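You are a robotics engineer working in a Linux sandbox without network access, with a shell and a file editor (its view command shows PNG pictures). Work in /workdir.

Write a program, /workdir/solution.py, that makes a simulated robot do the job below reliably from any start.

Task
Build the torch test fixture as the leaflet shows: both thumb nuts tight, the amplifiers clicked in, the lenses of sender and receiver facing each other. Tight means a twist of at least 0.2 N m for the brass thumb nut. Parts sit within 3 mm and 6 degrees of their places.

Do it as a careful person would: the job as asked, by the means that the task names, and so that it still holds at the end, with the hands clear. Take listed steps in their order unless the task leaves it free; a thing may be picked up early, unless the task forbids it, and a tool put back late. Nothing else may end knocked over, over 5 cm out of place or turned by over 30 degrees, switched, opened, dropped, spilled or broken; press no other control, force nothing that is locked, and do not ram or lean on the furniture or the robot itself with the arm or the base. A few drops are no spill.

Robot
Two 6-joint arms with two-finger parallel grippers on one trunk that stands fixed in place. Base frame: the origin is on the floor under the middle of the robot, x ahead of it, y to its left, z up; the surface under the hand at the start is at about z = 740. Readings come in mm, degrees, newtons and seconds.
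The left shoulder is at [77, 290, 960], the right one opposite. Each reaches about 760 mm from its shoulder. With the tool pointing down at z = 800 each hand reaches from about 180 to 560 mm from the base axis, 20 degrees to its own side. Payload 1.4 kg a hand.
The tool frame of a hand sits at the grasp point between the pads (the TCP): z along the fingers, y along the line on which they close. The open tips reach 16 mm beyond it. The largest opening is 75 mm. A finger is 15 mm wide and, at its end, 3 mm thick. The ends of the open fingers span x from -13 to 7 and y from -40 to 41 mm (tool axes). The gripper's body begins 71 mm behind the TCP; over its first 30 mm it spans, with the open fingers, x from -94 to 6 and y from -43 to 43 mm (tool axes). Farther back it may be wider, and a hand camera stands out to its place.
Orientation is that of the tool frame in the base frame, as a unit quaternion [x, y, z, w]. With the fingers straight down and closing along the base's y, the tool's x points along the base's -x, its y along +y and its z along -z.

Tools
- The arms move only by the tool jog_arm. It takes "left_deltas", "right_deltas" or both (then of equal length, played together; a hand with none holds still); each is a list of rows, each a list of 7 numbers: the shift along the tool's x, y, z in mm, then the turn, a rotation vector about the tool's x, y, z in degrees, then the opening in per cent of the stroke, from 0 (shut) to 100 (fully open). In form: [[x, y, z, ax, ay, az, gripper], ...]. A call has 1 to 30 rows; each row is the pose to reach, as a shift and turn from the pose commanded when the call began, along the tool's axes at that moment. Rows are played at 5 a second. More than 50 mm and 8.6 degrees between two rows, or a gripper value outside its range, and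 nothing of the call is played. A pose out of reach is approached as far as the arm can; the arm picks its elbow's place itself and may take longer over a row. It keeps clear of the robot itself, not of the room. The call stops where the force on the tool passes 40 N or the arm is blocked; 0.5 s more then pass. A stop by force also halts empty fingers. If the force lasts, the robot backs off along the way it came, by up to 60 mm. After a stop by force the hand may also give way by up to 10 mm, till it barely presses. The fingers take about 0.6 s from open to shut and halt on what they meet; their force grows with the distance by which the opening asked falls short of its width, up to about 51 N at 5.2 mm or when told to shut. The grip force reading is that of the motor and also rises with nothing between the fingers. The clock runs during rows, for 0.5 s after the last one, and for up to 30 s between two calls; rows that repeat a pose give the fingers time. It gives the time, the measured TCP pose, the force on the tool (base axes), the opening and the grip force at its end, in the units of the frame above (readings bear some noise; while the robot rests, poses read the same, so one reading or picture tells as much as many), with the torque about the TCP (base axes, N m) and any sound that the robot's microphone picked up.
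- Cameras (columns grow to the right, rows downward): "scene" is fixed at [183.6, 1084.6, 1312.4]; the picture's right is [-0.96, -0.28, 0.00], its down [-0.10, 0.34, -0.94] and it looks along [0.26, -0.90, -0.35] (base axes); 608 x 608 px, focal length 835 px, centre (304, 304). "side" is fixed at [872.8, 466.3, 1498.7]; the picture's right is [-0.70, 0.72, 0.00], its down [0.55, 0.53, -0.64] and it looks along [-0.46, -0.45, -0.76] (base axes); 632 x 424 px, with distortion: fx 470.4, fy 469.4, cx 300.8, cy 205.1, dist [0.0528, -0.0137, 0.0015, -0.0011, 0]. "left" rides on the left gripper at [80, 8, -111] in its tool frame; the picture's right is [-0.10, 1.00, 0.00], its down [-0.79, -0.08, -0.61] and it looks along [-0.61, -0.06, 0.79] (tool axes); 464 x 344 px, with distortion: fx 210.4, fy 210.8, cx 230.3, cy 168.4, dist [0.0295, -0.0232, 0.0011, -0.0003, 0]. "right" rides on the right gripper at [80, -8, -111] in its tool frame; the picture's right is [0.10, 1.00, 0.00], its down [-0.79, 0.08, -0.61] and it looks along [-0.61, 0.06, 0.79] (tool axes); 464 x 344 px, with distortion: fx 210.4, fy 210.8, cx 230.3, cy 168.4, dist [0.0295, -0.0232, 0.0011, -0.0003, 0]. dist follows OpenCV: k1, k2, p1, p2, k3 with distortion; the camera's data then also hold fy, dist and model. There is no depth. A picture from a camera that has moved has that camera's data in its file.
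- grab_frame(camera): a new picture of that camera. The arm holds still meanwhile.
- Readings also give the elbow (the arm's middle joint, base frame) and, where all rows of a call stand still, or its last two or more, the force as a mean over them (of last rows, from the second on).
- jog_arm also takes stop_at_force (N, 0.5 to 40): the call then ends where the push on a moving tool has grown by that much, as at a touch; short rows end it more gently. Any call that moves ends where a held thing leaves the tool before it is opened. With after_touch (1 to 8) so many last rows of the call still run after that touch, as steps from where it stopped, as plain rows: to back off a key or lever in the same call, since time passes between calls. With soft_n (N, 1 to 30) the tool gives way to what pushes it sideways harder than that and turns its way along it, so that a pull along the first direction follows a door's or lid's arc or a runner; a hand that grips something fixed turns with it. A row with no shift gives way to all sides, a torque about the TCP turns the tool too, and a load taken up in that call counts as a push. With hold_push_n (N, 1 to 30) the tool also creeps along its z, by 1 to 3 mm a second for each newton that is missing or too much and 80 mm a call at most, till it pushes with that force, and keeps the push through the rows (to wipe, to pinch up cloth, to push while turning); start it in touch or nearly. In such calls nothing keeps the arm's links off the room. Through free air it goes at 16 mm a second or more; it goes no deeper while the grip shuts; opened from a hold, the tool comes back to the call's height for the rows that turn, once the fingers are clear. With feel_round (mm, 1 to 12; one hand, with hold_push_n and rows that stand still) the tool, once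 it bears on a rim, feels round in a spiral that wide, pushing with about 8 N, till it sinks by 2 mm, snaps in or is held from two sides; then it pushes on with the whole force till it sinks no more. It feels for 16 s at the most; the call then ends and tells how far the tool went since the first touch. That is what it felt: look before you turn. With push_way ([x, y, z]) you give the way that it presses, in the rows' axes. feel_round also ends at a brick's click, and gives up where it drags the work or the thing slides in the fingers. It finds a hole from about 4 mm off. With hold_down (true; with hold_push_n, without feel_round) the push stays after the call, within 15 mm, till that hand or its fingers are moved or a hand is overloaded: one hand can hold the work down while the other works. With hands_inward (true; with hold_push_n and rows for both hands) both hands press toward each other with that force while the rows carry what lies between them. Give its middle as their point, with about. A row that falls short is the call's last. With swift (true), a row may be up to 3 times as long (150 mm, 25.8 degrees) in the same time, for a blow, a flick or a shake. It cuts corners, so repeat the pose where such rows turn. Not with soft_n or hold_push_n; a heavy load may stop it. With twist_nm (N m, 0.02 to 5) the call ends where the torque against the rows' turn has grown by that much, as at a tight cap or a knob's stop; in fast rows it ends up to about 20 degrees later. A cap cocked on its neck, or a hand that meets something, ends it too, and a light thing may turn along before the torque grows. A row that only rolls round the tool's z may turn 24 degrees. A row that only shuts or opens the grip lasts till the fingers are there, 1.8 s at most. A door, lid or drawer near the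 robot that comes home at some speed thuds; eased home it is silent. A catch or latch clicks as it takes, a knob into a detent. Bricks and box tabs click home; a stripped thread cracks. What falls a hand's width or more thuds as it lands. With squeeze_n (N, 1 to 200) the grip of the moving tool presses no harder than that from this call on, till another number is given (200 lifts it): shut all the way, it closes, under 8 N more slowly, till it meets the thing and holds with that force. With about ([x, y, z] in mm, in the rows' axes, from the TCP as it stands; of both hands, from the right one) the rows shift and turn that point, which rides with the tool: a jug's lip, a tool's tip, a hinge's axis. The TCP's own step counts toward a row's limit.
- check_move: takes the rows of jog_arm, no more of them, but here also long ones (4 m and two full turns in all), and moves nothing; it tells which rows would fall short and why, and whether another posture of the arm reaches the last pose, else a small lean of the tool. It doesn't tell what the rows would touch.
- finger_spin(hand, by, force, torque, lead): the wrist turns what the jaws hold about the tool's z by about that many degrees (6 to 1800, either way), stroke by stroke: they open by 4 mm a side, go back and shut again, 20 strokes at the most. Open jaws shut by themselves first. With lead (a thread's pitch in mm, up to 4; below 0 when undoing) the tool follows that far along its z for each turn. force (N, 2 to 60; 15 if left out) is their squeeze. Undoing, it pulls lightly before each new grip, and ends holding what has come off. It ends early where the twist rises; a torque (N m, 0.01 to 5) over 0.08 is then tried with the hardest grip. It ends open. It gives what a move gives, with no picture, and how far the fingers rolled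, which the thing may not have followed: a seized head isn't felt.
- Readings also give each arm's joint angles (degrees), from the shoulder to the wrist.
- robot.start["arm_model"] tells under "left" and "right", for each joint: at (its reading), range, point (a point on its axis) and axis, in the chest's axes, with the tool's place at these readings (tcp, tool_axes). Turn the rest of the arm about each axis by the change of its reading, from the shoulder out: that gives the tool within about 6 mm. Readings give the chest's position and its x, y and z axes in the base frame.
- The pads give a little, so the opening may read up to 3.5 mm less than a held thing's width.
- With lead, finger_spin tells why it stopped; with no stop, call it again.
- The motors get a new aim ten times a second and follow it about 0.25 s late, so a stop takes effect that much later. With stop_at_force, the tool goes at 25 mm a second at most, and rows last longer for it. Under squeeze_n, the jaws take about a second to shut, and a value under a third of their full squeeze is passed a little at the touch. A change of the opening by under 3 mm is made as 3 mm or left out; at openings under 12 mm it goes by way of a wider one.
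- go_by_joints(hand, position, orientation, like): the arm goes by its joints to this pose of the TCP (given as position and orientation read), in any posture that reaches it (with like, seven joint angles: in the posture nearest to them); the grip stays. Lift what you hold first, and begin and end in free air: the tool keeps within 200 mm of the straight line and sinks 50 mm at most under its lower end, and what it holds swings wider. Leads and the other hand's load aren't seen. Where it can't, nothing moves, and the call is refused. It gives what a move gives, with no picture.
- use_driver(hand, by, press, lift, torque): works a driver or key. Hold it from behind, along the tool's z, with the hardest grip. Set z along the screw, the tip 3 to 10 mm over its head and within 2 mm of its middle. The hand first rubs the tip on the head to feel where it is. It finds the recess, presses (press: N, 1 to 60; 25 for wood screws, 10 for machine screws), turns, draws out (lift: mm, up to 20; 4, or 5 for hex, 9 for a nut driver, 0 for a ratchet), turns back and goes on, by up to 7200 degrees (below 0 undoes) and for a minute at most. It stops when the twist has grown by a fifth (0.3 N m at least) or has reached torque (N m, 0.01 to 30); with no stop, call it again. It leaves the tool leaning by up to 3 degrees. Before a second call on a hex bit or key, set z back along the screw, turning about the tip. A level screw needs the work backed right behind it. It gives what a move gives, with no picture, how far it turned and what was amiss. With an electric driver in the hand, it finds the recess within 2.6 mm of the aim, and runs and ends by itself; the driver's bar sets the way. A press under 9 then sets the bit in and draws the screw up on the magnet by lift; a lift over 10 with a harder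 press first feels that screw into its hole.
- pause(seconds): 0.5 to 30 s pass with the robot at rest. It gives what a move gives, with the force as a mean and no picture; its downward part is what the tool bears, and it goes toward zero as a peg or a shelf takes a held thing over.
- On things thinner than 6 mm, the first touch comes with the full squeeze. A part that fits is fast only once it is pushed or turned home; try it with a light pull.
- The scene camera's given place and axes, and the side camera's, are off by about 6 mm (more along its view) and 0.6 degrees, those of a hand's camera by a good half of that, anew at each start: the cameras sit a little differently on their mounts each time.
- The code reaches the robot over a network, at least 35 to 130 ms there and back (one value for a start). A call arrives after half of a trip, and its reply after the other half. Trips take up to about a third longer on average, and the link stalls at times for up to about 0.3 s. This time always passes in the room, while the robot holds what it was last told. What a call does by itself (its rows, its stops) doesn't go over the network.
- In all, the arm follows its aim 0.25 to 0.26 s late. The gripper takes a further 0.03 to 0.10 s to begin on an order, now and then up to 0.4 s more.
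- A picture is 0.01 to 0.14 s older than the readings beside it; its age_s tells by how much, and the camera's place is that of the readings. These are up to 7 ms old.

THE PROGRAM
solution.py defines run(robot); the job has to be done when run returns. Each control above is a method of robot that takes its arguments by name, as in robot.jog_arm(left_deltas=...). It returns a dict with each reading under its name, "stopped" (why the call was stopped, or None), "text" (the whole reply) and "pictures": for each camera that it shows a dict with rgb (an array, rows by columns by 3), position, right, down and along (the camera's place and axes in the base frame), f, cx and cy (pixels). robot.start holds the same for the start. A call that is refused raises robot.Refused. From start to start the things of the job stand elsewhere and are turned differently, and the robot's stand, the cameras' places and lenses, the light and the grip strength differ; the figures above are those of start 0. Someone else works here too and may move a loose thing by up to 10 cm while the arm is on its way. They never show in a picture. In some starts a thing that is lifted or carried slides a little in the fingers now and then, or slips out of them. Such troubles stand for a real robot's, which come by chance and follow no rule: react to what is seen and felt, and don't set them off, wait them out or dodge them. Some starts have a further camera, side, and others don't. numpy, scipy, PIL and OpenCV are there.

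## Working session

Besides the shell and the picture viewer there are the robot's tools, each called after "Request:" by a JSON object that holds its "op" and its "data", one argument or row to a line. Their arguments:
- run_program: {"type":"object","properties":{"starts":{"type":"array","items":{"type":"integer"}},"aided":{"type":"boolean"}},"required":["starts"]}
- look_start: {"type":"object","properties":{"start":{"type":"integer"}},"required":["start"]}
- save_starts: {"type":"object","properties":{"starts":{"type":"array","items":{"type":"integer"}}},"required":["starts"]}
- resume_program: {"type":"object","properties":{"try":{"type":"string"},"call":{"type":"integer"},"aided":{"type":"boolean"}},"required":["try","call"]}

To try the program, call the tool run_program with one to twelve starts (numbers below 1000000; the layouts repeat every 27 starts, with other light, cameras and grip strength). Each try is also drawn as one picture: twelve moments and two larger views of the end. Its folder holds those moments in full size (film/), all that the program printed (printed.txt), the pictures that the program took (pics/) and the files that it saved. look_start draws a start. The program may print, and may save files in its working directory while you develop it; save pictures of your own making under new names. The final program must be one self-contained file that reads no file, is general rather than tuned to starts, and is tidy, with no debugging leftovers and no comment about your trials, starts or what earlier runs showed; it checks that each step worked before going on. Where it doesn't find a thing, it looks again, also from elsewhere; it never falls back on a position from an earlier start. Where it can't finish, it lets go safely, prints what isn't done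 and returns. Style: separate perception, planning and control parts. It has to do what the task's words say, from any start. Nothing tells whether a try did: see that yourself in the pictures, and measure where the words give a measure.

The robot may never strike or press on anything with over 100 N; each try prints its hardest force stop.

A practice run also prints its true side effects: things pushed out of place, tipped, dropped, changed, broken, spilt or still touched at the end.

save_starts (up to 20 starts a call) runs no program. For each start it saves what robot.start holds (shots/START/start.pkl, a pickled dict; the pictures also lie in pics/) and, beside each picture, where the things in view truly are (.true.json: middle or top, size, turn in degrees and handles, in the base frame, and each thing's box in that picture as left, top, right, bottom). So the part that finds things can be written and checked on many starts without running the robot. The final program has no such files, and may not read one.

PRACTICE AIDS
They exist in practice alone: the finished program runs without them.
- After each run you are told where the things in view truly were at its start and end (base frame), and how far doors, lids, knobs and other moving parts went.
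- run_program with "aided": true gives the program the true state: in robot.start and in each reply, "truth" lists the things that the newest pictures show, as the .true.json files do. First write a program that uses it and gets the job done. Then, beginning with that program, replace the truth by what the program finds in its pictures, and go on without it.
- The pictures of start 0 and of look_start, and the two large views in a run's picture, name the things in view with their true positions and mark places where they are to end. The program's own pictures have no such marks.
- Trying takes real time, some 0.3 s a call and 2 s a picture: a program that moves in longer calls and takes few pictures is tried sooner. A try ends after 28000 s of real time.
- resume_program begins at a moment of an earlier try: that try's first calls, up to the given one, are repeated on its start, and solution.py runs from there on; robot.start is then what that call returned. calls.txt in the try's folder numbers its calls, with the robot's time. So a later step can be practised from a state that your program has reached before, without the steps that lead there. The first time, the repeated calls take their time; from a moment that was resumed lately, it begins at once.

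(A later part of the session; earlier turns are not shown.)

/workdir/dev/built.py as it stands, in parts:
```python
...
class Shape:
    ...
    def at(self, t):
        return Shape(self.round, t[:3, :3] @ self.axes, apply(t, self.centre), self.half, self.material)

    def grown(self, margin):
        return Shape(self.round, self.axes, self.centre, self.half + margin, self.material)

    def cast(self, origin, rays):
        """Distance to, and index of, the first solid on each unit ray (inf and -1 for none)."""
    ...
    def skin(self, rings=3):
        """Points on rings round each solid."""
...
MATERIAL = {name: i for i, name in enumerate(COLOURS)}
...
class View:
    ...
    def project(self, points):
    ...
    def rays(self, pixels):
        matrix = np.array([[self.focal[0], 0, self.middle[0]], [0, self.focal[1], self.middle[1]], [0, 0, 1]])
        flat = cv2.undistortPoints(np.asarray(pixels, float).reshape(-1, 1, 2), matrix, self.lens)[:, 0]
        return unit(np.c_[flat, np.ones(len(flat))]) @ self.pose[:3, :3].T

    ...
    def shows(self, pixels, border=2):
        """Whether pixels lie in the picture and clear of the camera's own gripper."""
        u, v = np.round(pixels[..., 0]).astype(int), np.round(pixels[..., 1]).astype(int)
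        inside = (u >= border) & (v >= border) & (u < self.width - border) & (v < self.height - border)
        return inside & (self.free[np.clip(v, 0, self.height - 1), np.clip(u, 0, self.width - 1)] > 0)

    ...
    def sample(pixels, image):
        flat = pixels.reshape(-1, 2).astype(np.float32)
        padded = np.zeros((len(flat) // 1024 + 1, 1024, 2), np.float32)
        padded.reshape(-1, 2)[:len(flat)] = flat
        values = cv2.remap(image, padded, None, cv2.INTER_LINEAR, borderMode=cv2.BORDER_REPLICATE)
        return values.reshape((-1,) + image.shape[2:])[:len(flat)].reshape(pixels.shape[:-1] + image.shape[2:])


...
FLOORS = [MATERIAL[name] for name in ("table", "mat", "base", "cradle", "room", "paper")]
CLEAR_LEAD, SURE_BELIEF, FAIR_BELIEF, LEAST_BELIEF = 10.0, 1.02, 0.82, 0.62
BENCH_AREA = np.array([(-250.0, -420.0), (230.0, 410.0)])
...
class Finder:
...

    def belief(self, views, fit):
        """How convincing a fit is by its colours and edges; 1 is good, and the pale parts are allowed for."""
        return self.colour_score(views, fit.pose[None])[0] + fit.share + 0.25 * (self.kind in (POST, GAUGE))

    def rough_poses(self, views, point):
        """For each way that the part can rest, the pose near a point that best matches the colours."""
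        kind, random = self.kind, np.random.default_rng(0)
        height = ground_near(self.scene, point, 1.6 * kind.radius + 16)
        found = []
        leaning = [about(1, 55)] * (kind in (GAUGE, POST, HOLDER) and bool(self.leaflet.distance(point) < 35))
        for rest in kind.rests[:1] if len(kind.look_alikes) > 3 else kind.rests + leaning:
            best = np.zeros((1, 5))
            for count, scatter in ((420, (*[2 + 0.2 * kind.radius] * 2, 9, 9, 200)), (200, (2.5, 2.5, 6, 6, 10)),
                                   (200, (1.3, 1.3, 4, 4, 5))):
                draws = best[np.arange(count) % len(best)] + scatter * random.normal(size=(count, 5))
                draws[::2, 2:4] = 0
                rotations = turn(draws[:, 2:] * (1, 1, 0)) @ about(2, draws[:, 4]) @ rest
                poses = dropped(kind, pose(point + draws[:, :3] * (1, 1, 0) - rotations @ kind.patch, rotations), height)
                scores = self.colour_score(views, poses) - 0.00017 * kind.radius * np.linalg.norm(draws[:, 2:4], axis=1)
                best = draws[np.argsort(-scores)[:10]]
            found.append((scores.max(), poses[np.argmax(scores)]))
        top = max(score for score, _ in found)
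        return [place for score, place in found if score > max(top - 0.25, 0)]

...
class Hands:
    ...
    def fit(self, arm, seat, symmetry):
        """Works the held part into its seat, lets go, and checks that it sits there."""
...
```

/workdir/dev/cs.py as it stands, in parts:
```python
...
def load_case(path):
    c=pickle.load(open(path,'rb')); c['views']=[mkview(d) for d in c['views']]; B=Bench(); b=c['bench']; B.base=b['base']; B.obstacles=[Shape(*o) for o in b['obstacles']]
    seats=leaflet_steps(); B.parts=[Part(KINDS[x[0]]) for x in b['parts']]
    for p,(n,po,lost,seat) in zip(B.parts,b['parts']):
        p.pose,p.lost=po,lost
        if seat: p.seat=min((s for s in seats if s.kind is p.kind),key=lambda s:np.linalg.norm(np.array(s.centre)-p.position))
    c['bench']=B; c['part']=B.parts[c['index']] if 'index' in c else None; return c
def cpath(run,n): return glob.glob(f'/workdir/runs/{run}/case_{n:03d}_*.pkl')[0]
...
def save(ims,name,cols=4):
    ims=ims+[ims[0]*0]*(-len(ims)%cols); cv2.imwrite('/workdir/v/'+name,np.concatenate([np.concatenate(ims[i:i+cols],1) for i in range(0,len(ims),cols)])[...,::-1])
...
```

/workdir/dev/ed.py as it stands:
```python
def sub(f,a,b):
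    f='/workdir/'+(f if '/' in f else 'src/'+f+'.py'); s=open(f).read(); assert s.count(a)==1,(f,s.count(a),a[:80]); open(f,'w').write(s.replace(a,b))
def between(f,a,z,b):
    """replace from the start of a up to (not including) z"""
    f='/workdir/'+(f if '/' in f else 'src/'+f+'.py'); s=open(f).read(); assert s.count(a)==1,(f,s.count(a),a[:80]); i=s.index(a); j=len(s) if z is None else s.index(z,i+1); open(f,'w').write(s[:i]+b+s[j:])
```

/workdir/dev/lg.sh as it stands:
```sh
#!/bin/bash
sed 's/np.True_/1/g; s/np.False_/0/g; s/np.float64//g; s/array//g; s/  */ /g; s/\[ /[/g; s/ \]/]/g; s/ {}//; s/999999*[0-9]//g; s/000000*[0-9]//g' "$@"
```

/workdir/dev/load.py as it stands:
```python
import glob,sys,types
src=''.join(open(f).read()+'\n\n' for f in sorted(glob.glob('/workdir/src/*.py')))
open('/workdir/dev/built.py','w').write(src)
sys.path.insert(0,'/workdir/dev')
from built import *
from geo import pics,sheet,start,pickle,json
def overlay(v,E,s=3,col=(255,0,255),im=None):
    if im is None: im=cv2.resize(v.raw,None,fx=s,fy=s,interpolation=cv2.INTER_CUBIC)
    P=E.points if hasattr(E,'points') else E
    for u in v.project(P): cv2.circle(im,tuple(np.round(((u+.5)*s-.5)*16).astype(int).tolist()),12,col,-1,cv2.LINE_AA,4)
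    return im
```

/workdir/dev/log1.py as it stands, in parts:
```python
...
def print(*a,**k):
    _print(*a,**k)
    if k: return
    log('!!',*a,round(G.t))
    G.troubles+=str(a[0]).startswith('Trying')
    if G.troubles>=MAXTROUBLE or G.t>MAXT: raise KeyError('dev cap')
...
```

```bash
cd /workdir/dev && cat ed.py && cat > e1.py <<'EOF'
from ed import *
between('e_find','    def belief(self, views, fit):','    def rough_poses','''    def colour_share(self, views, place):
        """How much of the part's picture at a pose has its colour, less how much of the air round it has."""
        shape, sums = self.kind.shape.at(place), np.full(4, 1e-6)
        for view in views:
            corners = view.project(shape.grown(6).skin())
            pixels = np.stack(np.meshgrid(*np.linspace(corners.min(0), corners.max(0), 40).T), -1).reshape(-1, 2)
            (_, core), (_, body), (_, rim), (distance, halo) = (
                shape.grown(by).cast(view.eye, view.rays(pixels)) for by in (-1, 0, 1.5, 5))
            shown = view.shows(pixels) & (distance < view.sample(pixels, self.ranges[view]) + 8)
            for material in self.materials:
                like, coloured = view.sample(pixels, self.maps[view, material]), shape.material == MATERIAL[material]
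                inside, outside = like[shown & (core >= 0) & coloured[body]], like[shown & (rim < 0) & coloured[halo]]
                weight = np.sqrt(np.prod(np.ptp(corners, axis=0)) / max(len(inside), 1))
                sums += weight * np.array([inside.sum(), np.sum(np.abs(inside) + 0.15), outside.clip(0).sum(), len(outside)])
        return sums[0] / sums[1] - 0.6 * sums[2] / (sums[3] + 0.01)

    def belief(self, views, fit):
        """How convincing a fit is; 1 is good. Clear edges make up for colours that are lost in the shade."""
        return fit.share + max(self.colour_share(views, fit.pose), 2 * fit.share - 0.35)

''')
sub('e_find','10.0, 1.02, 0.82, 0.62','10.0, 0.95, 0.78, 0.58')
EOF
python3 e1.py; cd ..; dev/lg.sh runs/027_start159/log.txt | cut -c1-210 | sed -n '/== ampl/,$p' | head -230
```

```text
def sub(f,a,b):
    f='/workdir/'+(f if '/' in f else 'src/'+f+'.py'); s=open(f).read(); assert s.count(a)==1,(f,s.count(a),a[:80]); open(f,'w').write(s.replace(a,b))
def between(f,a,z,b):
    """replace from the start of a up to (not including) z"""
    f='/workdir/'+(f if '/' in f else 'src/'+f+'.py'); s=open(f).read(); assert s.count(a)==1,(f,s.count(a),a[:80]); i=s.index(a); j=len(s) if z is None else s.index(z,i+1); open(f,'w').write(s[:i]+b+s[j:])
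== ampl [-41.8 15.0] t 1080 call 561 | wall 1558 cpu 91 rob 1287 pic 87/126
 sight#39 ampl Rss b 1.3 sh 0.54 lead 40 moved [1.2 -2.9 -1.5] 2 TRUE[-0.7 0.4 -0.3] t92/87 y-83
 pick right [-58.3 -299 753] cost 8.04 tilt 16 w 40 
 at grasp [1.2 0.4 0.0] [-0.0 -1.1 0.2] n 3
 held#40 1 [-0.7 0.1 0.0 -0.2 -1.7 0.2] TRUE[-1.2 0.4 0.4] t92/89 y-83
 holding 39 None
 held#41 1 [-0.7 0.0 1.0 0.2 6.5 -0.3] TRUE[-1.0 1.0 0.1] t94/84 y-130
 carried False to [-110 -0.0 755] tilt 3 over 10.88
 held#42 1 [-0.0 -0.0 -0.0 0.0 0.9 -0.0] TRUE[-1.3 1.5 0.3] t100/90 y-131
 carried True to [-110 0.0 755] tilt 9 over 9.73
 sight#43 ampl Rss b 1.25 sh 0.55 lead 49 moved [-0.3 0.2 -0.0] 1 TRUE[-1.0 0.8 0.0] t90/90 y-131
== ampl [-41.8 15.0] t 1139 call 597 | wall 1635 cpu 106 rob 1339 pic 96/139
 sight#44 ampl Lss b 1.33 sh 0.56 lead 45 moved [-0.3 0.2 0.0] 0 TRUE[-0.8 0.6 -0.0] t90/90 y-131
 pick left [-110 -1.6 755] cost 5.86 tilt 50 w 40 
 SHORT left hand out of reach, approached as far as the arm can: row 1 (row 1: the arm would meet the robot's body; short by 5.0 mm and 2.0 degrees) 1162.6
!! Trying again: a move fell short 1163
 recover 1162.6
== ampl [-41.8 15.0] t 1166 call 608 | wall 1664 cpu 114 rob 1359 pic 98/142
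 sight#45 ampl Lss b 1.42 sh 0.6 lead 85 moved [-0.2 0.2 0.0] 0 TRUE[-0.5 0.4 -0.0] t90/90 y-131
 pick left [-110 -1.4 755] cost 5.88 tilt 50 w 40 
 at grasp [1.4 -0.2 -0.2] [-0.0 -0.2 -0.2] n 5
 held#46 1 [-0.6 0.0 0.3 -0.0 -0.3 0.1] TRUE[-0.8 1.2 -0.9] t89/89 y-131
 holding 39 None
 held#47 1 [0.6 0.1 0.2 0.1 -0.1 -0.0] TRUE[0.2 0.3 0.8] t0/0 y-90
 carried True to [-70.0 200 762] tilt 40 over 7.72
 sight#48 ampl Lss b 1.31 sh 0.64 lead 0 moved [-1.4 -0.6 -1.9] 176 TRUE[1.9 0.5 1.4] t0/175 y-90
== ampl [-41.8 15.0] t 1210 call 636 | wall 1720 cpu 125 rob 1397 pic 105/152
 sight#49 ampl Lss b 1.22 sh 0.51 lead 99 moved [-0.1 -0.1 -0.3] 1 TRUE[-2.5 0.4 -1.4] t86/85 y164
 pick left [-208 -142 753] cost 8.86 tilt 8 w 27 
 at grasp [-0.1 1.7 -0.5] [0.6 0.1 0.3] n 3
 held#50 1 unseen TRUE[-3.9 2.2 0.2] t88/85 y161
 holding 26.4 None
 held#51 1 [3.0 0.1 1.2 0.1 3.2 0.0] TRUE[0.2 0.2 0.9] t94/91 y-70
 carried True to [30.0 240 755] tilt 20 over 13.1
 sight#52 ampl Lss b 1.28 sh 0.63 lead 48 moved [0.1 -0.3 0.0] 1 TRUE[0.1 -0.4 -0.0] t90/90 y-69
== ampl [-41.8 15.0] t 1261 call 662 | wall 1788 cpu 141 rob 1443 pic 111/162
 sight#53 ampl Lss b 1.34 sh 0.56 lead 42 moved [0.1 -0.0 0.1] 0 TRUE[0.0 -0.4 -0.1] t90/90 y-69
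 pick left [26.0 241 755] cost 5.48 tilt 50 w 40 
 at grasp [2.5 1.0 -0.2] [-0.1 0.4 0.1] n 5
 held#54 1 [-0.1 -0.0 -0.7 0.1 0.3 -0.2] TRUE[0.1 0.2 -1.1] t89/89 y-69
 holding 39 None
 held#55 1 [-1.1 0.1 1.3 -0.2 -0.4 0.3] TRUE[-0.0 0.3 1.3] t1/1 y-10
 carried True to [30.0 240 762] tilt 39 over 49.25
 sight#56 ampl Lss b 1.21 sh 0.56 lead 0 moved [-1.7 -14.7 -1.6] 8 TRUE[-0.5 -3.6 -4.9] t90/8 y-11
== ampl [-41.8 15.0] t 1316 call 693 | wall 1859 cpu 151 rob 1497 pic 117/172
 sight#57 ampl L b 1.18 sh 0.81 lead 11 moved [-1.0 -3.0 -5.6] 91 TRUE[0.5 -0.5 0.7] t90/84 y-11
 sight#58 ampl Lss b 1.35 sh 0.61 lead 62 moved [-0.0 -0.8 0.7] 6 TRUE[0.5 0.3 -0.0] t90/90 y-11
 pick left [25.5 212 755] cost 7.51 tilt 5 w 40 
!! Trying again: the fingers do not get down to the part 1345
 recover 1344.8
== ampl [-41.8 15.0] t 1346 call 709 | wall 1898 cpu 159 rob 1525 pic 120/176
 sight#59 ampl Lss b 1.31 sh 0.56 lead 99 moved [-0.2 -0.6 0.1] 0 TRUE[-0.3 -0.1 -0.1] t90/90 y-12
 pick left [25.3 211 755] cost 7.85 tilt 5 w 40 
 at grasp [0.4 -2.3 -0.1] [0.2 0.3 -0.1] n 3
 held#60 1 [-1.1 -0.1 0.7 0.0 -1.3 0.0] TRUE[-0.1 0.7 0.2] t91/89 y-12
 holding 39 None
 held#61 1 [-0.4 0.3 0.1 -0.1 0.9 0.2] TRUE[-0.4 -0.2 -0.1] t92/90 y150
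 carried True to [30.0 240 755] tilt 6 over 11.06
 sight#62 ampl Lss b 1.26 sh 0.71 lead 51 moved [-0.2 0.8 0.0] 0 TRUE[0.4 -0.6 -0.0] t90/90 y150
== ampl [-41.8 15.0] t 1402 call 738 | wall 1969 cpu 174 rob 1574 pic 126/186
 sight#63 ampl Lss b 1.38 sh 0.75 lead 85 moved [-0.3 -0.2 0.0] 0 TRUE[0.6 -0.3 -0.0] t90/90 y150
 pick left [26.4 240 755] cost 5.75 tilt 35 w 40 
!! Trying again: the fingers do not get down to the part 1424
 recover 1424.4
SKIPPING ampl
== ampl [-41.8 85.0] t 1426 call 749 | wall 2000 cpu 184 rob 1593 pic 128/189
 sight#64 ampl Lss b 1.3 sh 0.65 lead 99 moved [0.0 -0.1 -0.0] 0 TRUE[0.6 -0.3 -0.0] t90/90 y150
 pick left [26.4 240 755] cost 7.24 tilt 40 w 40 
!! Trying again: the fingers do not get down to the part 1446
 recover 1445.8
== ampl [-41.8 85.0] t 1447 call 759 | wall 2028 cpu 195 rob 1608 pic 130/192
 sight#65 ampl Lss b 1.32 sh 0.67 lead 99 moved [0.0 -0.0 -0.0] 0 TRUE[0.6 -0.2 -0.0] t90/90 y150
 pick left [26.4 240 755] cost 8.18 tilt 35 w 40 
!! Trying again: the fingers do not get down to the part 1472
 recover 1471.5
== ampl [-41.8 85.0] t 1473 call 771 | wall 2064 cpu 207 rob 1629 pic 132/195
 sight#66 ampl Lss b 1.32 sh 0.67 lead 99 moved [0.1 0.0 0.0] 0 TRUE[0.5 -0.3 -0.0] t90/90 y150
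 pick left [26.5 240 755] cost 8.18 tilt 5 w 40 
 at grasp [2.0 1.0 -0.2] [-0.0 0.3 -0.4] n 3
 held#67 1 [-1.1 0.2 0.1 -0.1 -1.0 0.1] TRUE[0.2 -0.3 -0.1] t90/89 y150
 holding 39 None
 held#68 1 [0.5 -0.2 -0.2 0.0 -1.6 -0.2] TRUE[-0.1 0.4 0.1] t90/88 y29
 carried True to [30.0 240 755] tilt 5 over 11.9
 sight#69 ampl Lss b 1.32 sh 0.57 lead 51 moved [-0.0 0.0 0.0] 0 TRUE[0.0 0.5 -0.0] t90/90 y30
== ampl [-41.8 85.0] t 1520 call 797 | wall 2123 cpu 223 rob 1664 pic 138/205
 sight#70 ampl Lss b 1.34 sh 0.59 lead 84 moved [0.1 0.1 0.0] 0 TRUE[-0.1 0.4 -0.0] t90/90 y30
 pick left [27.1 242 755] cost 8.1 tilt 0 w 40 
 at grasp [2.7 -0.1 -1.5] [0.0 0.2 0.6] n 3
 held#71 1 [-1.2 -0.1 0.9 0.1 -2.0 -0.3] TRUE[-0.8 1.2 0.6] t90/88 y30
 holding 39 None
 held#72 1 [0.3 0.0 -0.6 0.0 -1.4 -0.1] TRUE[0.3 1.0 0.2] t92/89 y30
 carried True to [30.0 240 755] tilt 2 over 12.76
 sight#73 ampl Lss b 1.33 sh 0.57 lead 51 moved [0.3 0.3 0.0] 0 TRUE[-0.2 0.5 -0.0] t90/90 y30
== ampl [-41.8 85.0] t 1559 call 823 | wall 2173 cpu 237 rob 1693 pic 145/215
 sight#74 ampl Lss b 1.39 sh 0.59 lead 83 moved [-0.3 0.3 0.1] 0 TRUE[0.0 0.2 -0.1] t90/90 y30
 pick left [28.0 242 755] cost 6.24 tilt 35 w 40 
!! Trying again: the fingers do not get down to the part 1598
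 recover 1598.1
== ampl [-41.8 85.0] t 1600 call 844 | wall 2259 cpu 247 rob 1768 pic 147/218
 sight#75 ampl Lss b 1.39 sh 0.59 lead 99 moved [-0.1 0.0 0.0] 0 TRUE[0.1 0.1 -0.1] t90/90 y30
 pick left [27.9 242 755] cost 7.82 tilt 35 w 40 
!! Trying again: the fingers do not get down to the part 1639
 recover 1639.1
== ampl [-41.8 85.0] t 1641 call 865 | wall 2338 cpu 259 rob 1832 pic 149/221
 sight#76 ampl Lss b 1.35 sh 0.58 lead 99 moved [-0.0 -0.0 -0.0] 0 TRUE[0.1 0.2 -0.1] t90/90 y30
 pick left [27.9 242 755] cost 8.25 tilt 15 w 40 
 at grasp [-0.1 1.7 0.5] [-0.1 -0.3 -0.1] n 4
 held#77 1 [-0.5 -0.1 1.2 -0.0 -1.7 0.1] TRUE[-0.5 0.8 1.3] t90/88 y30
 holding 39 None
 held#78 1 [-0.4 0.1 0.1 -0.1 1.5 0.2] TRUE[2.2 -0.0 1.8] t92/91 y170
 carried True to [30.0 240 755] tilt 17 over 9.18
 sight#79 ampl Lss b 0.89 sh 0.42 lead 51 moved [-0.6 -0.5 0.0] 1 TRUE[2.0 -0.0 -0.0] t90/90 y170
== ampl [-41.8 85.0] t 1684 call 892 | wall 2384 cpu 270 rob 1860 pic 155/231
 sight#80 ampl Lss b 1.3 sh 0.41 lead 75 moved [2.4 -0.6 0.0] 0 TRUE[-0.3 0.6 -0.0] t90/90 y170
 pick left [29.3 240 755] cost 7.72 tilt 0 w 40 
 at grasp [-0.7 -1.9 0.8] [0.1 1.1 -0.3] n 3
 held#81 1 [-0.4 -0.2 1.2 0.3 4.0 -0.3] TRUE[-0.2 1.5 0.8] t90/86 y170
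 holding 39 None
 held#82 1 [1.2 0.2 -2.0 -0.2 -4.2 -0.0] TRUE[-0.6 -0.1 -1.2] t95/95 y-70
 carried True to [30.0 240 755] tilt 5 over 15.23
 sight#83 ampl Lss b 1.22 sh 0.67 lead 51 moved [1.2 0.9 -0.0] 1 TRUE[-0.0 0.2 0.0] t90/90 y-71
SKIPPING ampl
== nest [16.0 12.0] t 1734 call 921 | wall 2435 cpu 279 rob 1895 pic 161/241
 sight#84 nest Lss b 1.23 sh 0.61 lead 99 moved [0.3 -0.0 -0.0] 0 TRUE[-0.6 0.2 -0.1] t0/0 y-90
 pick left [-149 143 762] cost 2.02 tilt 0 w 50 
 at grasp [1.2 -0.3 -0.4] [0.2 0.2 -0.4] n 3
 held#85 1 [0.5 0.1 0.6 0.2 5.8 -0.0] TRUE[-0.0 0.6 0.7] t1/5 y-90
 holding 48.3 None
 held#86 1 [-0.1 -0.3 -1.7 0.1 -1.8 -0.0] TRUE[-0.3 0.2 -1.2] t7/3 y-150
 carried True to [16.0 11.8 792] tilt 7 over 13.17
 peck 1 trim [0.1 -0.1 0.0] 2 down 789.93 end [-0.3 -0.7 5.0 0.6 0.3 -0.4] sag [0.0 0.0 0.0]
 sink 1 [0.5 -1.0 10.8 0.3 -0.1 -0.5] of 11.5 n 1
 sight#87 nest Lss b 1.36 sh 0.7 lead 72 moved [-0.8 0.8 1.1] 4 TRUE[-0.2 -0.5 -1.6] t0/4 y-149
 SEATED nest [-0.5 0.5 0.0] 0 TRUE[-1.0 0.0 -0.5] t0/0 y-149
== hold [16.0 68.0] t 1779 call 951 | wall 2488 cpu 281 rob 1940 pic 166/251
 sight#88 hold Lss b 1.3 sh 0.76 lead 92 moved [0.2 -0.2 -0.0] 0 TRUE[-0.1 -0.2 -0.0] t0/0 y-38
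 pick left [-103 288 784] cost 1.57 tilt 0 w 42 
 at grasp [-0.8 0.2 0.7] [0.0 -0.2 0.1] n 5
 held#89 1 [0.0 0.1 -0.2 0.5 -0.4 0.0] TRUE[0.2 0.4 0.3] t1/2 y-38
 holding 40.8 None
 held#90 1 [0.4 -0.2 -0.2 -0.3 -0.5 -0.0] TRUE[0.0 0.4 -0.7] t2/2 y-113
 carried True to [16.0 67.8 814] tilt 2 over 10.71
 peck 1 trim [-0.0 -0.2 -0.1] 1 down 789.94 end [-0.5 0.8 5.2 -0.1 0.6 -0.3] sag [0.0 0.0 0.0]
 sink 1 [-0.1 1.1 13.0 -0.2 0.1 -0.2] of 12 n 1
 sight#91 hold Lss b 0.77 sh 0.69 lead 54 moved [-0.6 -0.2 0.6] 0 TRUE[-0.4 0.4 -0.6] t0/0 y-113
 SEATED hold [-0.4 -0.1 0.0] 0 TRUE[-1.0 0.0 0.0] t0/0 y-113
== gaug [16.0 68.0] t 1825 call 981 | wall 2533 cpu 283 rob 1978 pic 172/261
 sight#92 gaug Lss b 1.13 sh 0.34 lead 99 moved [0.2 0.3 -0.0] 0 TRUE[-0.6 0.2 0.0] t0/0 y-40
 pick left [-105 -225 794] cost 1.89 tilt 20 w 22.4 
 at grasp [-1.5 1.4 -3.4] [-0.2 -0.0 0.3] n 5
!! Trying again: the fingers did not close on the setting gauge as they should 1843
 recover 1842.8
 sight none
 sight#94 hold L b 0.66 sh 0.63 lead 35 moved [-0.1 -0.2 0.4] 0 TRUE[-0.5 0.5 -0.4] t0/0 y-113
 sight#95 hold LL b 0.65 sh 0.63 lead 77 moved [-0.2 -0.1 0.5] 0 TRUE[-0.4 0.5 -0.5] t0/0 y-113
 sight#96 hold LLL b 0.73 sh 0.62 lead 62 moved [-0.2 -0.2 0.6] 0 TRUE[-0.4 0.6 -0.6] t0/0 y-113
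 SEATED hold [-0.3 -0.2 0.0] 0 TRUE[-1.0 0.0 0.0] t0/0 y-113
== gaug [16.0 68.0] t 1867 call 1005 | wall 2562 cpu 286 rob 2000 pic 175/267
 sight#97 gaug L b 1.01 sh 0.43 lead 99 moved [-0.4 0.7 0.0] 0 TRUE[-0.2 0.5 0.0] t0/0 y-43
 sight#98 gaug LL b 1.12 sh 0.4 lead 99 moved [-0.5 0.6 0.0] 0 TRUE[-0.1 0.6 -0.0] t0/0 y-43
 sight#99 gaug Lss b 1.14 sh 0.39 lead 99 moved [0.3 -0.0 -0.0] 0 TRUE[-0.4 0.6 0.0] t0/0 y-43
 pick left [-106 -225 794] cost 1.95 tilt 20 w 22.4 
 at grasp [-1.9 -0.5 -2.0] [-0.1 -0.0 -0.1] n 5
 held#100 1 [0.6 0.0 1.7 -0.1 -1.0 0.0] TRUE[-0.7 -1.4 -4.5] t1/2 y-45
 holding 21 None
 held#101 1 [0.5 -0.1 5.4 0.2 0.2 -0.1] TRUE[0.4 -0.1 -2.6] t2/3 y27
 carried False to [15.7 67.6 841] tilt 22 over 8.61
 held#102 1 [-0.1 -0.1 1.0 -0.1 0.3 0.0] TRUE[0.0 0.1 -2.3] t1/1 y27
 carried True to [15.7 67.6 841] tilt 20 over 7.28
 peck 1 trim [-0.3 0.3 0.1] 1 down 849.91 end [-1.2 -1.7 5.4 -0.6 -0.4 -0.6] sag [0.0 0.0 0.0]
 sink 1 [1.3 -1.5 54.4 -0.6 -0.9 -0.5] of 55 n 1
 sight#103 gaug Lss b 1.18 sh 0.41 lead 99 moved [-0.4 0.2 -0.3] 0 TRUE[-0.3 1.2 0.3] t0/0 y27
 SEATED gaug [-0.2 0.1 0.0] 0 TRUE[-1.0 1.0 0.0] t0/0 y27
== post [33.3 -100] t 1930 call 1048 | wall 2627 cpu 289 rob 2054 pic 184/282
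 sight#104 post Rss b 0.97 sh 0.21 lead 99 moved [-0.2 0.5 -0.0] 3 TRUE[-2.6 -1.8 0.0] t0/0 y-41
 pick right [-155 -302 773] cost 1.61 tilt 5 w 17.8 
 at grasp [-0.2 -0.7 0.1] [-0.1 -0.2 -0.1] n 5
!! Trying again: the fingers did not close on the acrylic post as they should 1950
 recover 1950.5
== post [33.3 -100] t 1954 call 1063 | wall 2644 cpu 291 rob 2069 pic 186/285
 sight#105 post Rss b 1.6 sh 0.71 lead 99 moved [0.1 -0.0 -0.0] 1 TRUE[-0.2 0.5 -0.0] t0/0 y157
 pick right [-88.8 -83.5 781] cost 1.61 tilt 5 w 17.8 
 at grasp [1.6 0.0 -0.3] [-0.4 0.4 0.1] n 3
 held#106 1 [-0.6 -0.0 -0.2 0.5 -0.2 -0.0] TRUE[-0.3 1.1 -0.4] t1/1 y156
 holding 17.1 None
 held#107 1 [-0.2 0.1 -0.4 0.2 0.8 -0.0] TRUE[-0.3 0.5 -0.6] t1/1 y88
 carried True to [33.3 -100 795] tilt 7 over 12.58
 peck 1 trim [-0.0 0.1 0.2] 1 down 776.43 end [1.0 -0.2 6.4 0.3 -1.1 -0.3] sag [0.0 0.0 0.0]
 sink 1 [0.5 0.5 14.3 0.6 -1.5 -0.2] of 14 n 1
 sight#108 post Rss b 1.26 sh 0.62 lead 99 moved [-0.5 -0.1 0.6] 0 TRUE[0.2 0.4 -0.6] t0/0 y90
 SEATED post [-0.3 -0.1 0.0] 0 TRUE[-0.3 0.3 0.0] t0/0 y90
== post [-32.8 -100] t 1996 call 1092 | wall 2695 cpu 293 rob 2111 pic 192/295
 sight#109 post r b 0.72 sh 0.01 lead 99 moved [-0.7 -0.2 0.0] 1 TRUE[-1.9 -0.6 -0.0] t0/0 y-43
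 sight#110 post rR b 1.19 sh 0.28 lead 99 moved [-2.8 -1.0 0.0] 40 TRUE[0.2 0.2 -0.0] t0/0 y-43
 sight#111 post Rss b 1.13 sh 0.27 lead 99 moved [0.2 0.3 -0.0] 0 TRUE[0.0 -0.2 0.0] t0/0 y-43
 pick right [-158 -303 773] cost 1.58 tilt 0 w 17.8 
 at grasp [-0.3 -0.2 0.1] [0.2 -0.2 -0.1] n 5
 held#112 1 [-0.1 -0.1 -0.1 0.1 0.5 -0.0] TRUE[-0.5 0.2 -0.2] t1/1 y-43
 holding 17.1 None
 held#113 1 [-0.1 -0.0 -0.1 0.3 -0.9 0.0] TRUE[-0.4 0.4 -0.7] t1/2 y-91
 carried True to [-32.8 -100 795] tilt 2 over 12.71
 peck 1 trim [-0.5 -0.3 0.0] 1 down 773.92 end [0.9 0.7 8.5 0.0 -0.2 -0.5] sag [0.0 0.0 0.0]
 sink 1 [0.5 0.6 14.5 0.2 -0.3 -0.5] of 14 n 1
 sight#114 post Rss b 1.24 sh 0.76 lead 99 moved [-0.5 -0.1 1.0] 1 TRUE[0.3 0.4 -1.0] t0/0 y-90
 SEATED post [-0.3 -0.1 0.0] 0 TRUE[-0.2 0.3 0.0] t0/0 y-90
== rece [33.3 -100] t 2054 call 1131 | wall 2747 cpu 296 rob 2153 pic 198/307
 sight#115 rece R b 1.05 sh 0.51 lead 10 moved [-0.2 -0.4 -0.0] 119 TRUE[0.4 -0.1 -0.0] t0/0 y-170
 sight#116 rece Rss b 1.08 sh 0.47 lead 12 moved [-0.1 -0.0 0.0] 0 TRUE[0.4 -0.0 -0.0] t0/0 y-170
 pick right [-21.9 -211 761] cost 1.76 tilt 5 w 24.6 
 at grasp [0.3 1.9 0.4] [-0.2 0.4 0.1] n 3
 held#117 1 [-0.5 -0.0 -0.6 0.0 0.9 -0.0] TRUE[-0.3 -3.2 -1.3] t1/1 y-170
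 holding 24 None
 held#118 1 [-0.1 0.1 0.3 0.0 -0.9 0.0] TRUE[-0.0 0.8 -0.9] t2/2 y89
 carried True to [33.0 -100 828] tilt 7 over 11
 peck 1 trim [0.1 -0.5 -0.1] 2 down 828.64 end [-0.8 -2.6 6.2 -1.3 0.0 -0.6] sag [0.0 0.0 0.0]
 sink 1 [0.3 -0.2 12.8 -0.5 -0.5 -0.5] of 13 n 1
 sight#119 rece Rss b 1.28 sh 0.53 lead 19 moved [-0.3 0.4 1.3] 1 TRUE[-0.7 1.0 -0.3] t0/0 y90
 SEATED rece [-0.2 0.3 0.0] 0 TRUE[-1.3 1.3 1.0] t0/0 y90
== send [-32.8 -100] t 2111 call 1165 | wall 2809 cpu 299 rob 2206 pic 205/318
 sight#120 send R b 1.19 sh 0.63 lead 5 moved [0.9 -1.3 -2.1] 165 TRUE[0.0 1.4 -0.1] t67/72 y61
 sight#121 send RR b 1.33 sh 0.62 lead 4 moved [0.8 -0.8 -0.4] 17 TRUE[0.5 0.8 -2.0] t67/115 y61
 sight#122 send RRR b 1.46 sh 0.68 lead 5 moved [1.0 -1.0 -0.7] 165 TRUE[0.2 1.0 -1.6] t67/67 y61
 sight#123 send Rss b 1.47 sh 0.72 lead 19 moved [0.1 -0.0 -0.3] 0 TRUE[0.1 1.0 -1.3] t67/67 y61
 pick right [-224 -79.6 757] cost 4.58 tilt 28 w 24.6 
 SHORT right hand out of reach, approached as far as the arm can: row 1 (row 1: the arm would meet the robot's body; short by 8.0 mm and 2.0 degrees) 2142
!! Trying again: a move fell short 2142
 recover 2142
 SHORT right hand out of reach, approached as far as the arm can: row 1 (row 1: the arm would meet the robot's body; short by 12.0 mm and 0.0 degrees) 2142.8
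!! Trying again: a move fell short 2143
 recover 2142.8
```

```bash
cd /workdir; sed -n '738,760p' runs/027_start159/calls.txt | cut -c1-330; dev/lg.sh runs/027_start159/log.txt | cut -c1-210 | tail -32; cat src/c_arm.py
```

```text
738 1401.6 s grab_frame
739 1414.1 s jog_arm
740 1414.1 s grab_frame
741 1414.2 s grab_frame
742 1415.3 s pause
743 1415.4 s grab_frame
744 1418.6 s jog_arm
745 1420.5 s jog_arm
746 1422.1 s jog_arm
747 1423.7 s jog_arm
748 1424.4 s jog_arm
749 1426.0 s jog_arm
750 1437.4 s jog_arm
751 1437.5 s grab_frame
752 1437.5 s grab_frame
753 1438.7 s pause
754 1438.8 s grab_frame
755 1441.3 s jog_arm
756 1443.2 s jog_arm
757 1445.0 s jog_arm
758 1445.8 s jog_arm
759 1447.3 s jog_arm
760 1460.0 s jog_arm
== rece [33.3 -100] t 2054 call 1131 | wall 2747 cpu 296 rob 2153 pic 198/307
 sight#115 rece R b 1.05 sh 0.51 lead 10 moved [-0.2 -0.4 -0.0] 119 TRUE[0.4 -0.1 -0.0] t0/0 y-170
 sight#116 rece Rss b 1.08 sh 0.47 lead 12 moved [-0.1 -0.0 0.0] 0 TRUE[0.4 -0.0 -0.0] t0/0 y-170
 pick right [-21.9 -211 761] cost 1.76 tilt 5 w 24.6 
 at grasp [0.3 1.9 0.4] [-0.2 0.4 0.1] n 3
 held#117 1 [-0.5 -0.0 -0.6 0.0 0.9 -0.0] TRUE[-0.3 -3.2 -1.3] t1/1 y-170
 holding 24 None
 held#118 1 [-0.1 0.1 0.3 0.0 -0.9 0.0] TRUE[-0.0 0.8 -0.9] t2/2 y89
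 carried True to [33.0 -100 828] tilt 7 over 11
 peck 1 trim [0.1 -0.5 -0.1] 2 down 828.64 end [-0.8 -2.6 6.2 -1.3 0.0 -0.6] sag [0.0 0.0 0.0]
 sink 1 [0.3 -0.2 12.8 -0.5 -0.5 -0.5] of 13 n 1
 sight#119 rece Rss b 1.28 sh 0.53 lead 19 moved [-0.3 0.4 1.3] 1 TRUE[-0.7 1.0 -0.3] t0/0 y90
 SEATED rece [-0.2 0.3 0.0] 0 TRUE[-1.3 1.3 1.0] t0/0 y90
== send [-32.8 -100] t 2111 call 1165 | wall 2809 cpu 299 rob 2206 pic 205/318
 sight#120 send R b 1.19 sh 0.63 lead 5 moved [0.9 -1.3 -2.1] 165 TRUE[0.0 1.4 -0.1] t67/72 y61
 sight#121 send RR b 1.33 sh 0.62 lead 4 moved [0.8 -0.8 -0.4] 17 TRUE[0.5 0.8 -2.0] t67/115 y61
 sight#122 send RRR b 1.46 sh 0.68 lead 5 moved [1.0 -1.0 -0.7] 165 TRUE[0.2 1.0 -1.6] t67/67 y61
 sight#123 send Rss b 1.47 sh 0.72 lead 19 moved [0.1 -0.0 -0.3] 0 TRUE[0.1 1.0 -1.3] t67/67 y61
 pick right [-224 -79.6 757] cost 4.58 tilt 28 w 24.6 
 SHORT right hand out of reach, approached as far as the arm can: row 1 (row 1: the arm would meet the robot's body; short by 8.0 mm and 2.0 degrees) 2142
!! Trying again: a move fell short 2142
 recover 2142
 SHORT right hand out of reach, approached as far as the arm can: row 1 (row 1: the arm would meet the robot's body; short by 12.0 mm and 0.0 degrees) 2142.8
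!! Trying again: a move fell short 2143
 recover 2142.8
 SHORT right hand out of reach, approached as far as the arm can: row 1 (row 1: the arm would meet the robot's body; short by 12.0 mm and 0.0 degrees) 2143.5
!! Trying again: a move fell short 2144
 recover 2143.5
 SHORT right hand out of reach, approached as far as the arm can: row 1 (row 1: the arm would meet the robot's body; short by 11.0 mm and 0.0 degrees) 2144.3
!! Trying again: a move fell short 2144
CAP
END 2144.3 calls 1186 | wall 2838 cpu 304 rob 2224 pic 208/324
# ----------------------------------------------------------------------------
# The arm: six joints (yaw, shoulder, elbow, pitch, sway, roll), the same way round for both hands
# ----------------------------------------------------------------------------
HANDS = {"left": 1, "right": -1}
UPPER_ARM, FOREARM, ELBOW_BEND, WRIST_LINK = 264.0, 252.24, 13.76, 74.0
WRIST_TO_TCP = np.array([44.0, 0.0, 166.3])
JOINT_LOW = np.array([-100.0, -60, 24, -84, -84, -114])
JOINT_HIGH = np.array([100.0, 112, 168, 85, 84, 114])
STIFFNESS = np.radians([80.0, 80, 80, 10, 10, 10])
ALL_JOINTS, LIGHT_JOINTS = np.ones(6, bool), np.arange(6) != 2
SHOULDER, WRIST_JOINTS = np.arange(6) == 1, np.arange(6) > 2
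DOWN = np.diag([-1.0, 1, -1])


def foot(hand):
    return np.array([60.0, 300.0 * HANDS[hand], 960.0])


def chain(q):
    """A point on each joint's axis, the axes, and the tool's pose, seen from the arm's foot."""
    q = np.asarray(q, float)
    yaw = about(2, q[..., 0])
    shoulder = yaw[..., 0] * 20
    elbow = shoulder + (yaw @ about(1, q[..., 1]))[..., 2] * UPPER_ARM
    pitch_point = elbow + (yaw @ about(1, q[..., 1] + q[..., 2] - ELBOW_BEND))[..., 2] * FOREARM
    pitched = yaw @ about(1, q[..., 1] + q[..., 2] + q[..., 3])
    wrist = pitch_point + pitched[..., 2] * WRIST_LINK
    tool = pitched @ about(0, q[..., 4]) @ about(2, q[..., 5])
    points = np.stack([0 * wrist, shoulder, elbow, pitch_point, wrist, wrist], -2)
    axes = np.stack([yaw[..., 2], yaw[..., 1], yaw[..., 1], yaw[..., 1], pitched[..., 0], tool[..., 2]], -2)
    return points, axes, pose(wrist + tool @ WRIST_TO_TCP, tool)


def tool_at(q):
    return chain(q)[2]


def joints_for(tool):
    """The posture for each tool pose; a pose that is too far gives a straight elbow."""
    wrist = tool[..., :3, 3] - tool[..., :3, :3] @ WRIST_TO_TCP
    yaw = np.degrees(np.arctan2(wrist[..., 1], wrist[..., 0]))
    m = about(2, -yaw) @ tool[..., :3, :3]
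    pitch = np.arctan2(m[..., 0, 2], m[..., 2, 2]) % (2 * np.pi)
    out = np.hypot(wrist[..., 0], wrist[..., 1]) - 20 - WRIST_LINK * np.sin(pitch)
    up = wrist[..., 2] - WRIST_LINK * np.cos(pitch)
    bend = np.arccos(np.clip((out ** 2 + up ** 2 - UPPER_ARM ** 2 - FOREARM ** 2) / (2 * UPPER_ARM * FOREARM), -1, 1))
    shoulder = np.degrees(np.arctan2(out, up) - np.arctan2(FOREARM * np.sin(bend), UPPER_ARM + FOREARM * np.cos(bend)))
    elbow = np.degrees(bend) + ELBOW_BEND
    return np.stack([yaw, shoulder, elbow, np.degrees(pitch) - shoulder - elbow,
                     np.degrees(np.arcsin(np.clip(-m[..., 1, 2], -1, 1))),
                     np.degrees(np.arctan2(m[..., 1, 0], m[..., 1, 1]))], -1)


def joint_room(q):
    """Degrees left to the nearest joint limit."""
    return np.minimum(q - JOINT_LOW, JOINT_HIGH - q).min(-1)


def jacobian(q, point=None):
    """Shift of a point on the tool (mm) and turn of the tool (degrees) for a degree of each joint."""
    points, axes, tool = chain(q)
    point = tool[:3, 3] if point is None else point
    return np.c_[np.radians(np.cross(axes, point - points)), axes].T


def weight_torque(q):
    """The torque of the arm's own weight on each joint, roughly (N m)."""
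    points, axes, tool = chain(q)
    centres = np.concatenate([(points[..., :4, :] + points[..., 1:5, :]) / 2,
                              apply(tool, np.array([(0, 0, 20), (3, 0, 70)]) - WRIST_TO_TCP)], -2)
    carried = np.triu(np.tile([0, 1.47, 0.98, 0.47, 0.4, 0.6], (6, 1)))
    levers = carried @ centres - carried.sum(1)[:, None] * points
    return np.sum(np.cross(levers, -0.00981 * EZ) * axes, -1)


def read_joints(hand, reply):
    """The posture from all readings of a reply together, finer than the joint readings alone."""
    angles, side = reply[hand + "_joint angles"], -HANDS[hand]
    q = np.array([side * angles[0], angles[1], angles[3], angles[4], side * (angles[5] - 90), side * angles[6]])
    points, _, tool = chain(q)
    read = pose(reply[hand + "_position"] - foot(hand), Rotation.from_quat(reply[hand + "_orientation"]).as_matrix())
    elbow = jacobian(q, points[2])[:3] * [1, 1, 0, 0, 0, 0]
    rows = np.r_[np.eye(6) / 0.04, jacobian(q) / np.repeat([0.12, 0.06], 3)[:, None], elbow / 0.3]
    errors = np.r_[np.zeros(6), twist_between(tool, read) / np.repeat([0.12, 0.06], 3),
                   (reply[hand + "_elbow"] - foot(hand) - points[2]) / 0.3]
    return q + np.linalg.lstsq(rows, errors, rcond=None)[0]


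def finger_balls(profile, across):
    """Balls (x, y, z, radius) that fill a finger whose pad lies in y = 0, from rows of its level, back and thickness."""
    levels, backs, thicknesses = np.array(profile).T
    balls = []
    for z in (14.7, 11, 7, 2, -4, -11, -20, -31, -44, -58):
        radius = np.interp(z, levels, thicknesses) / 2
        balls += [(x, radius, z, radius) for x in np.linspace(np.interp(z, levels, backs) + radius, 6.3 - radius, across)]
    return np.array(balls)


FINGER = finger_balls([(-58, -67, 23), (16, -8, 3)], 5)  # with the hollow behind its curved back
FINGERTIP = finger_balls([(-30, -26, 15), (-15, -17, 9), (0, -12, 5), (16, -8, 3)], 4)[:28]  # as it looks
PALM = np.array([(x, y, -73, 6) for x in (-88, 0) for y in (-38, -19, 0, 19, 38)]
                + [(x, y, -85, 17) for x in (-77, -44, -11) for y in (-27, 27)]
                + [(-44, 0, -112, 42), (-44, 0, -160, 42)], float)
CAMERA_ARM = np.array([(80, 8, -111, 18), (54, 6, -120, 9), (32, 4, -124, 9), (12, 2, -128, 9)], float)
RADII = np.r_[FINGER, FINGER, PALM, CAMERA_ARM][:, 3]
FINGERS = np.arange(len(RADII)) < 2 * len(FINGER)
PIECES = np.repeat(range(4), [len(FINGER), len(FINGER), len(PALM), len(CAMERA_ARM)])


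def gripper_balls(hand, opening):
    """The centres, in the tool's frame, of the balls that stand for the gripper at each opening."""
    centres = np.r_[FINGER, FINGER * (1, -1, 1, 1), PALM, CAMERA_ARM * (1, HANDS[hand], 1, 1)][:, :3]
    return centres + np.multiply.outer(np.asarray(opening) / 2, np.outer(np.array([1, -1, 0, 0])[PIECES], EY))


def ball_gaps(hand, tools, openings, scene, enough=12.0):
    """The room between the scene and each ball of the gripper at each pose, as far as it is less than enough."""
    centres, gaps = apply(tools, gripper_balls(hand, openings)), np.empty((len(tools), len(RADII)))
    for balls in (RADII < 20, RADII >= 20):
        gaps[:, balls] = scene.distance(centres[:, balls], enough + RADII[balls].max()) - RADII[balls]
    return np.minimum(gaps, enough)


BODY_ROOM = 3.0
FINGER_BACKS = np.array([(x, y, z) for x, z in np.linspace((-22, 4), (-95, -58), 6) for y in (-40, -20, 0, 20, 40)])


def body_room(hand, postures, opening):
    """The room between a hand and the robot's stand, as the robot reckons it when it keeps clear of itself."""
    points, _, tools = chain(postures)
    tools, wrists = shifted(tools, foot(hand)), points[:, 3] + foot(hand)
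    gaps = np.c_[ball_gaps(hand, tools, opening * np.ones(len(tools)), ROBOT_STAND, 32.0),
                 ROBOT_STAND.distance(apply(tools, FINGER_BACKS), 32.0), ROBOT_STAND.distance(wrists, 80.0) - 45]
    return gaps.min(1)


def drag(q):
    """The degrees by which each joint trails its aim through friction."""
    return np.array([0.35, 0.35, 0.5, 0.7, 0.85, 0.82]) + np.abs(weight_torque(q)) * (0, 0.11, 0.08, 0.5, 0, 0)


class Calibration:
    """Where a hand truly is in the fixture's frame, learnt from the places at which its camera was seen to stand."""

    OFFSET, FLEX, PLAY, STAND, MOUNT = (slice(6 * i, 6 * i + 6) for i in range(5))
    SPREAD = np.r_[[2.2] * 6, 1e-3, 0.08, 0.12, 0.4, 0.4, 1e-3, 0.15, 0.04, 0.04, 0.04, 0.1, 0.1,
                   15, 15, 5, 0.3, 0.3, 1.0, 2.5, 2.5, 2.5, 0.3, 0.3, 0.3]
    WANDER = np.array([0.12, 0.07, 0.07, 0.12, 0.12, 0.12])

    def __init__(self, stand, mount):
        self.first_stand, self.first_mount = stand, mount
        self.camera_in_tool = mount
        self.values, self.covariance = np.zeros(30), np.diag(self.SPREAD ** 2)
        self.records, self.drift, self.anchor = [], np.zeros(6), np.zeros(6)

    @property
    def stand(self):
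        return nudged(self.first_stand, self.values[self.STAND])

    @property
    def mount(self):
        return nudged(self.first_mount, self.values[self.MOUNT])

    def bend(self, torque, heading):
        return self.values[self.OFFSET] + self.values[self.FLEX] * torque + self.values[self.PLAY] * heading

    def modelled_camera(self, q, torque, heading):
        return self.stand @ tool_at(q + self.bend(torque, heading)) @ self.mount

    def camera(self, q, heading):
        nearness = np.exp(-np.sum((q - self.anchor) ** 2, -1, keepdims=True) / 25 ** 2)
        return nudged(self.modelled_camera(q, weight_torque(q), heading), self.drift * nearness)

    def tool(self, q, heading):
        return self.camera(q, heading) @ inverse(self.camera_in_tool)

    def jacobian(self, q, point):
        """The twist about a point of the fixture's frame for a degree of each joint."""
        stand = self.stand
        return np.kron(np.eye(2), stand[:3, :3]) @ jacobian(q + self.values[self.OFFSET], apply(inverse(stand), point))

    def rough_joints(self, tools):
        return joints_for(inverse(self.stand) @ tools) - self.bend(np.array([0, 8, 5, 0.5, 0, 0]), 0)

    def joints(self, tool, heading):
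        q = self.rough_joints(tool)
        for _ in range(3):
            q = q + self.rough_joints(tool) - self.rough_joints(self.tool(q, heading))
        return q

    def sensitivity(self, q, heading):
        """How the camera's pose changes with each value, and the doubt that no value explains."""
        camera = self.camera(q, heading)
        joints = self.jacobian(q, camera[:3, 3])
        slopes = np.c_[joints, joints * weight_torque(q), joints * heading,
                       carry_over(camera[:3, 3] - self.stand[:3, 3]),
                       np.kron(np.eye(2), (camera @ inverse(self.mount))[:3, :3])]
        return slopes, joints * self.WANDER ** 2 @ joints.T + doubt_of(0.3, 0.05)

    def doubt(self, q, heading):
        slopes, floor = self.sensitivity(q, heading)
        return slopes @ self.covariance @ slopes.T + floor

    def learn(self, q, heading, fit):
        slopes, floor = self.sensitivity(q, heading)
        weight = np.linalg.solve(np.eye(6) + fit.information @ floor, fit.information)
        self.records.append((q, weight_torque(q), heading, fit.pose, weight, slopes))
        postures, torques, headings, seen, weights, slopes = map(np.array, zip(*self.records))
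        for _ in range(4):
            errors = twist_between(self.modelled_camera(postures, torques, headings), seen)
            misfit = np.einsum("ni,nij,nj->n", errors, weights, errors)
            trusted = weights / (1 + misfit / max(15.0, 3 * np.median(misfit)))[:, None, None]
            weighted = np.einsum("nij,nik->njk", slopes, trusted)
            self.covariance = np.linalg.inv(np.einsum("njk,nkl->jl", weighted, slopes) + np.diag(self.SPREAD ** -2.0))
            self.values = self.values + self.covariance @ (
                np.einsum("njk,nk->j", weighted, errors) - self.values / self.SPREAD ** 2)
        self.drift, self.anchor = twist_between(self.modelled_camera(q, torques[-1], heading), fit.pose), q
```

```bash
cd /workdir/dev && export OMP_NUM_THREADS=1; cat > t1.py <<'EOF'
from cs import *
ims=[]
for n in (58,63,64,66,74,76):
    c=load_case(cpath('027_start159',n)); v=c['views'][0]; ims.append(v.raw); print(n,c['F'],c['arms'][0]['q'],[w.camera for w in c['views']])
print(c['bench'].obstacles[1].centre,c['bench'].obstacles[1].axes)
save(ims,'t1.png',3)
save([load_case(cpath('027_start159',n))['views'][1].raw for n in (63,74)],'t2.png',2)
EOF
python3 t1.py
```

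```text
58 [410.  60.   0.] [  3.   33.9 104.5  39.4   3.5 -76.8] ['left', 'scene', 'side']
63 [410.  60.   0.] [ 16.4  65.   62.2  77.4  26.  -37.6] ['left', 'scene', 'side']
64 [410.  60.   0.] [ 17.2  70.9  54.2  84.3  27.6 -34.7] ['left', 'scene', 'side']
66 [410.  60.   0.] [  8.7  39.9  95.2  44.2   4.8 -52.3] ['left', 'scene', 'side']
74 [410.  60.   0.] [-14.5  64.6  61.8  77.9 -23.   38.2] ['left', 'scene', 'side']
76 [410.  60.   0.] [-9.9 47.1 85.9 53.8 -8.8 49.1] ['left', 'scene', 'side']
[[310.1 -60.5 828.4]] [[[ 0.9  0.   0.5]
  [-0.   1.  -0. ]
  [-0.5  0.   0.9]]]
```

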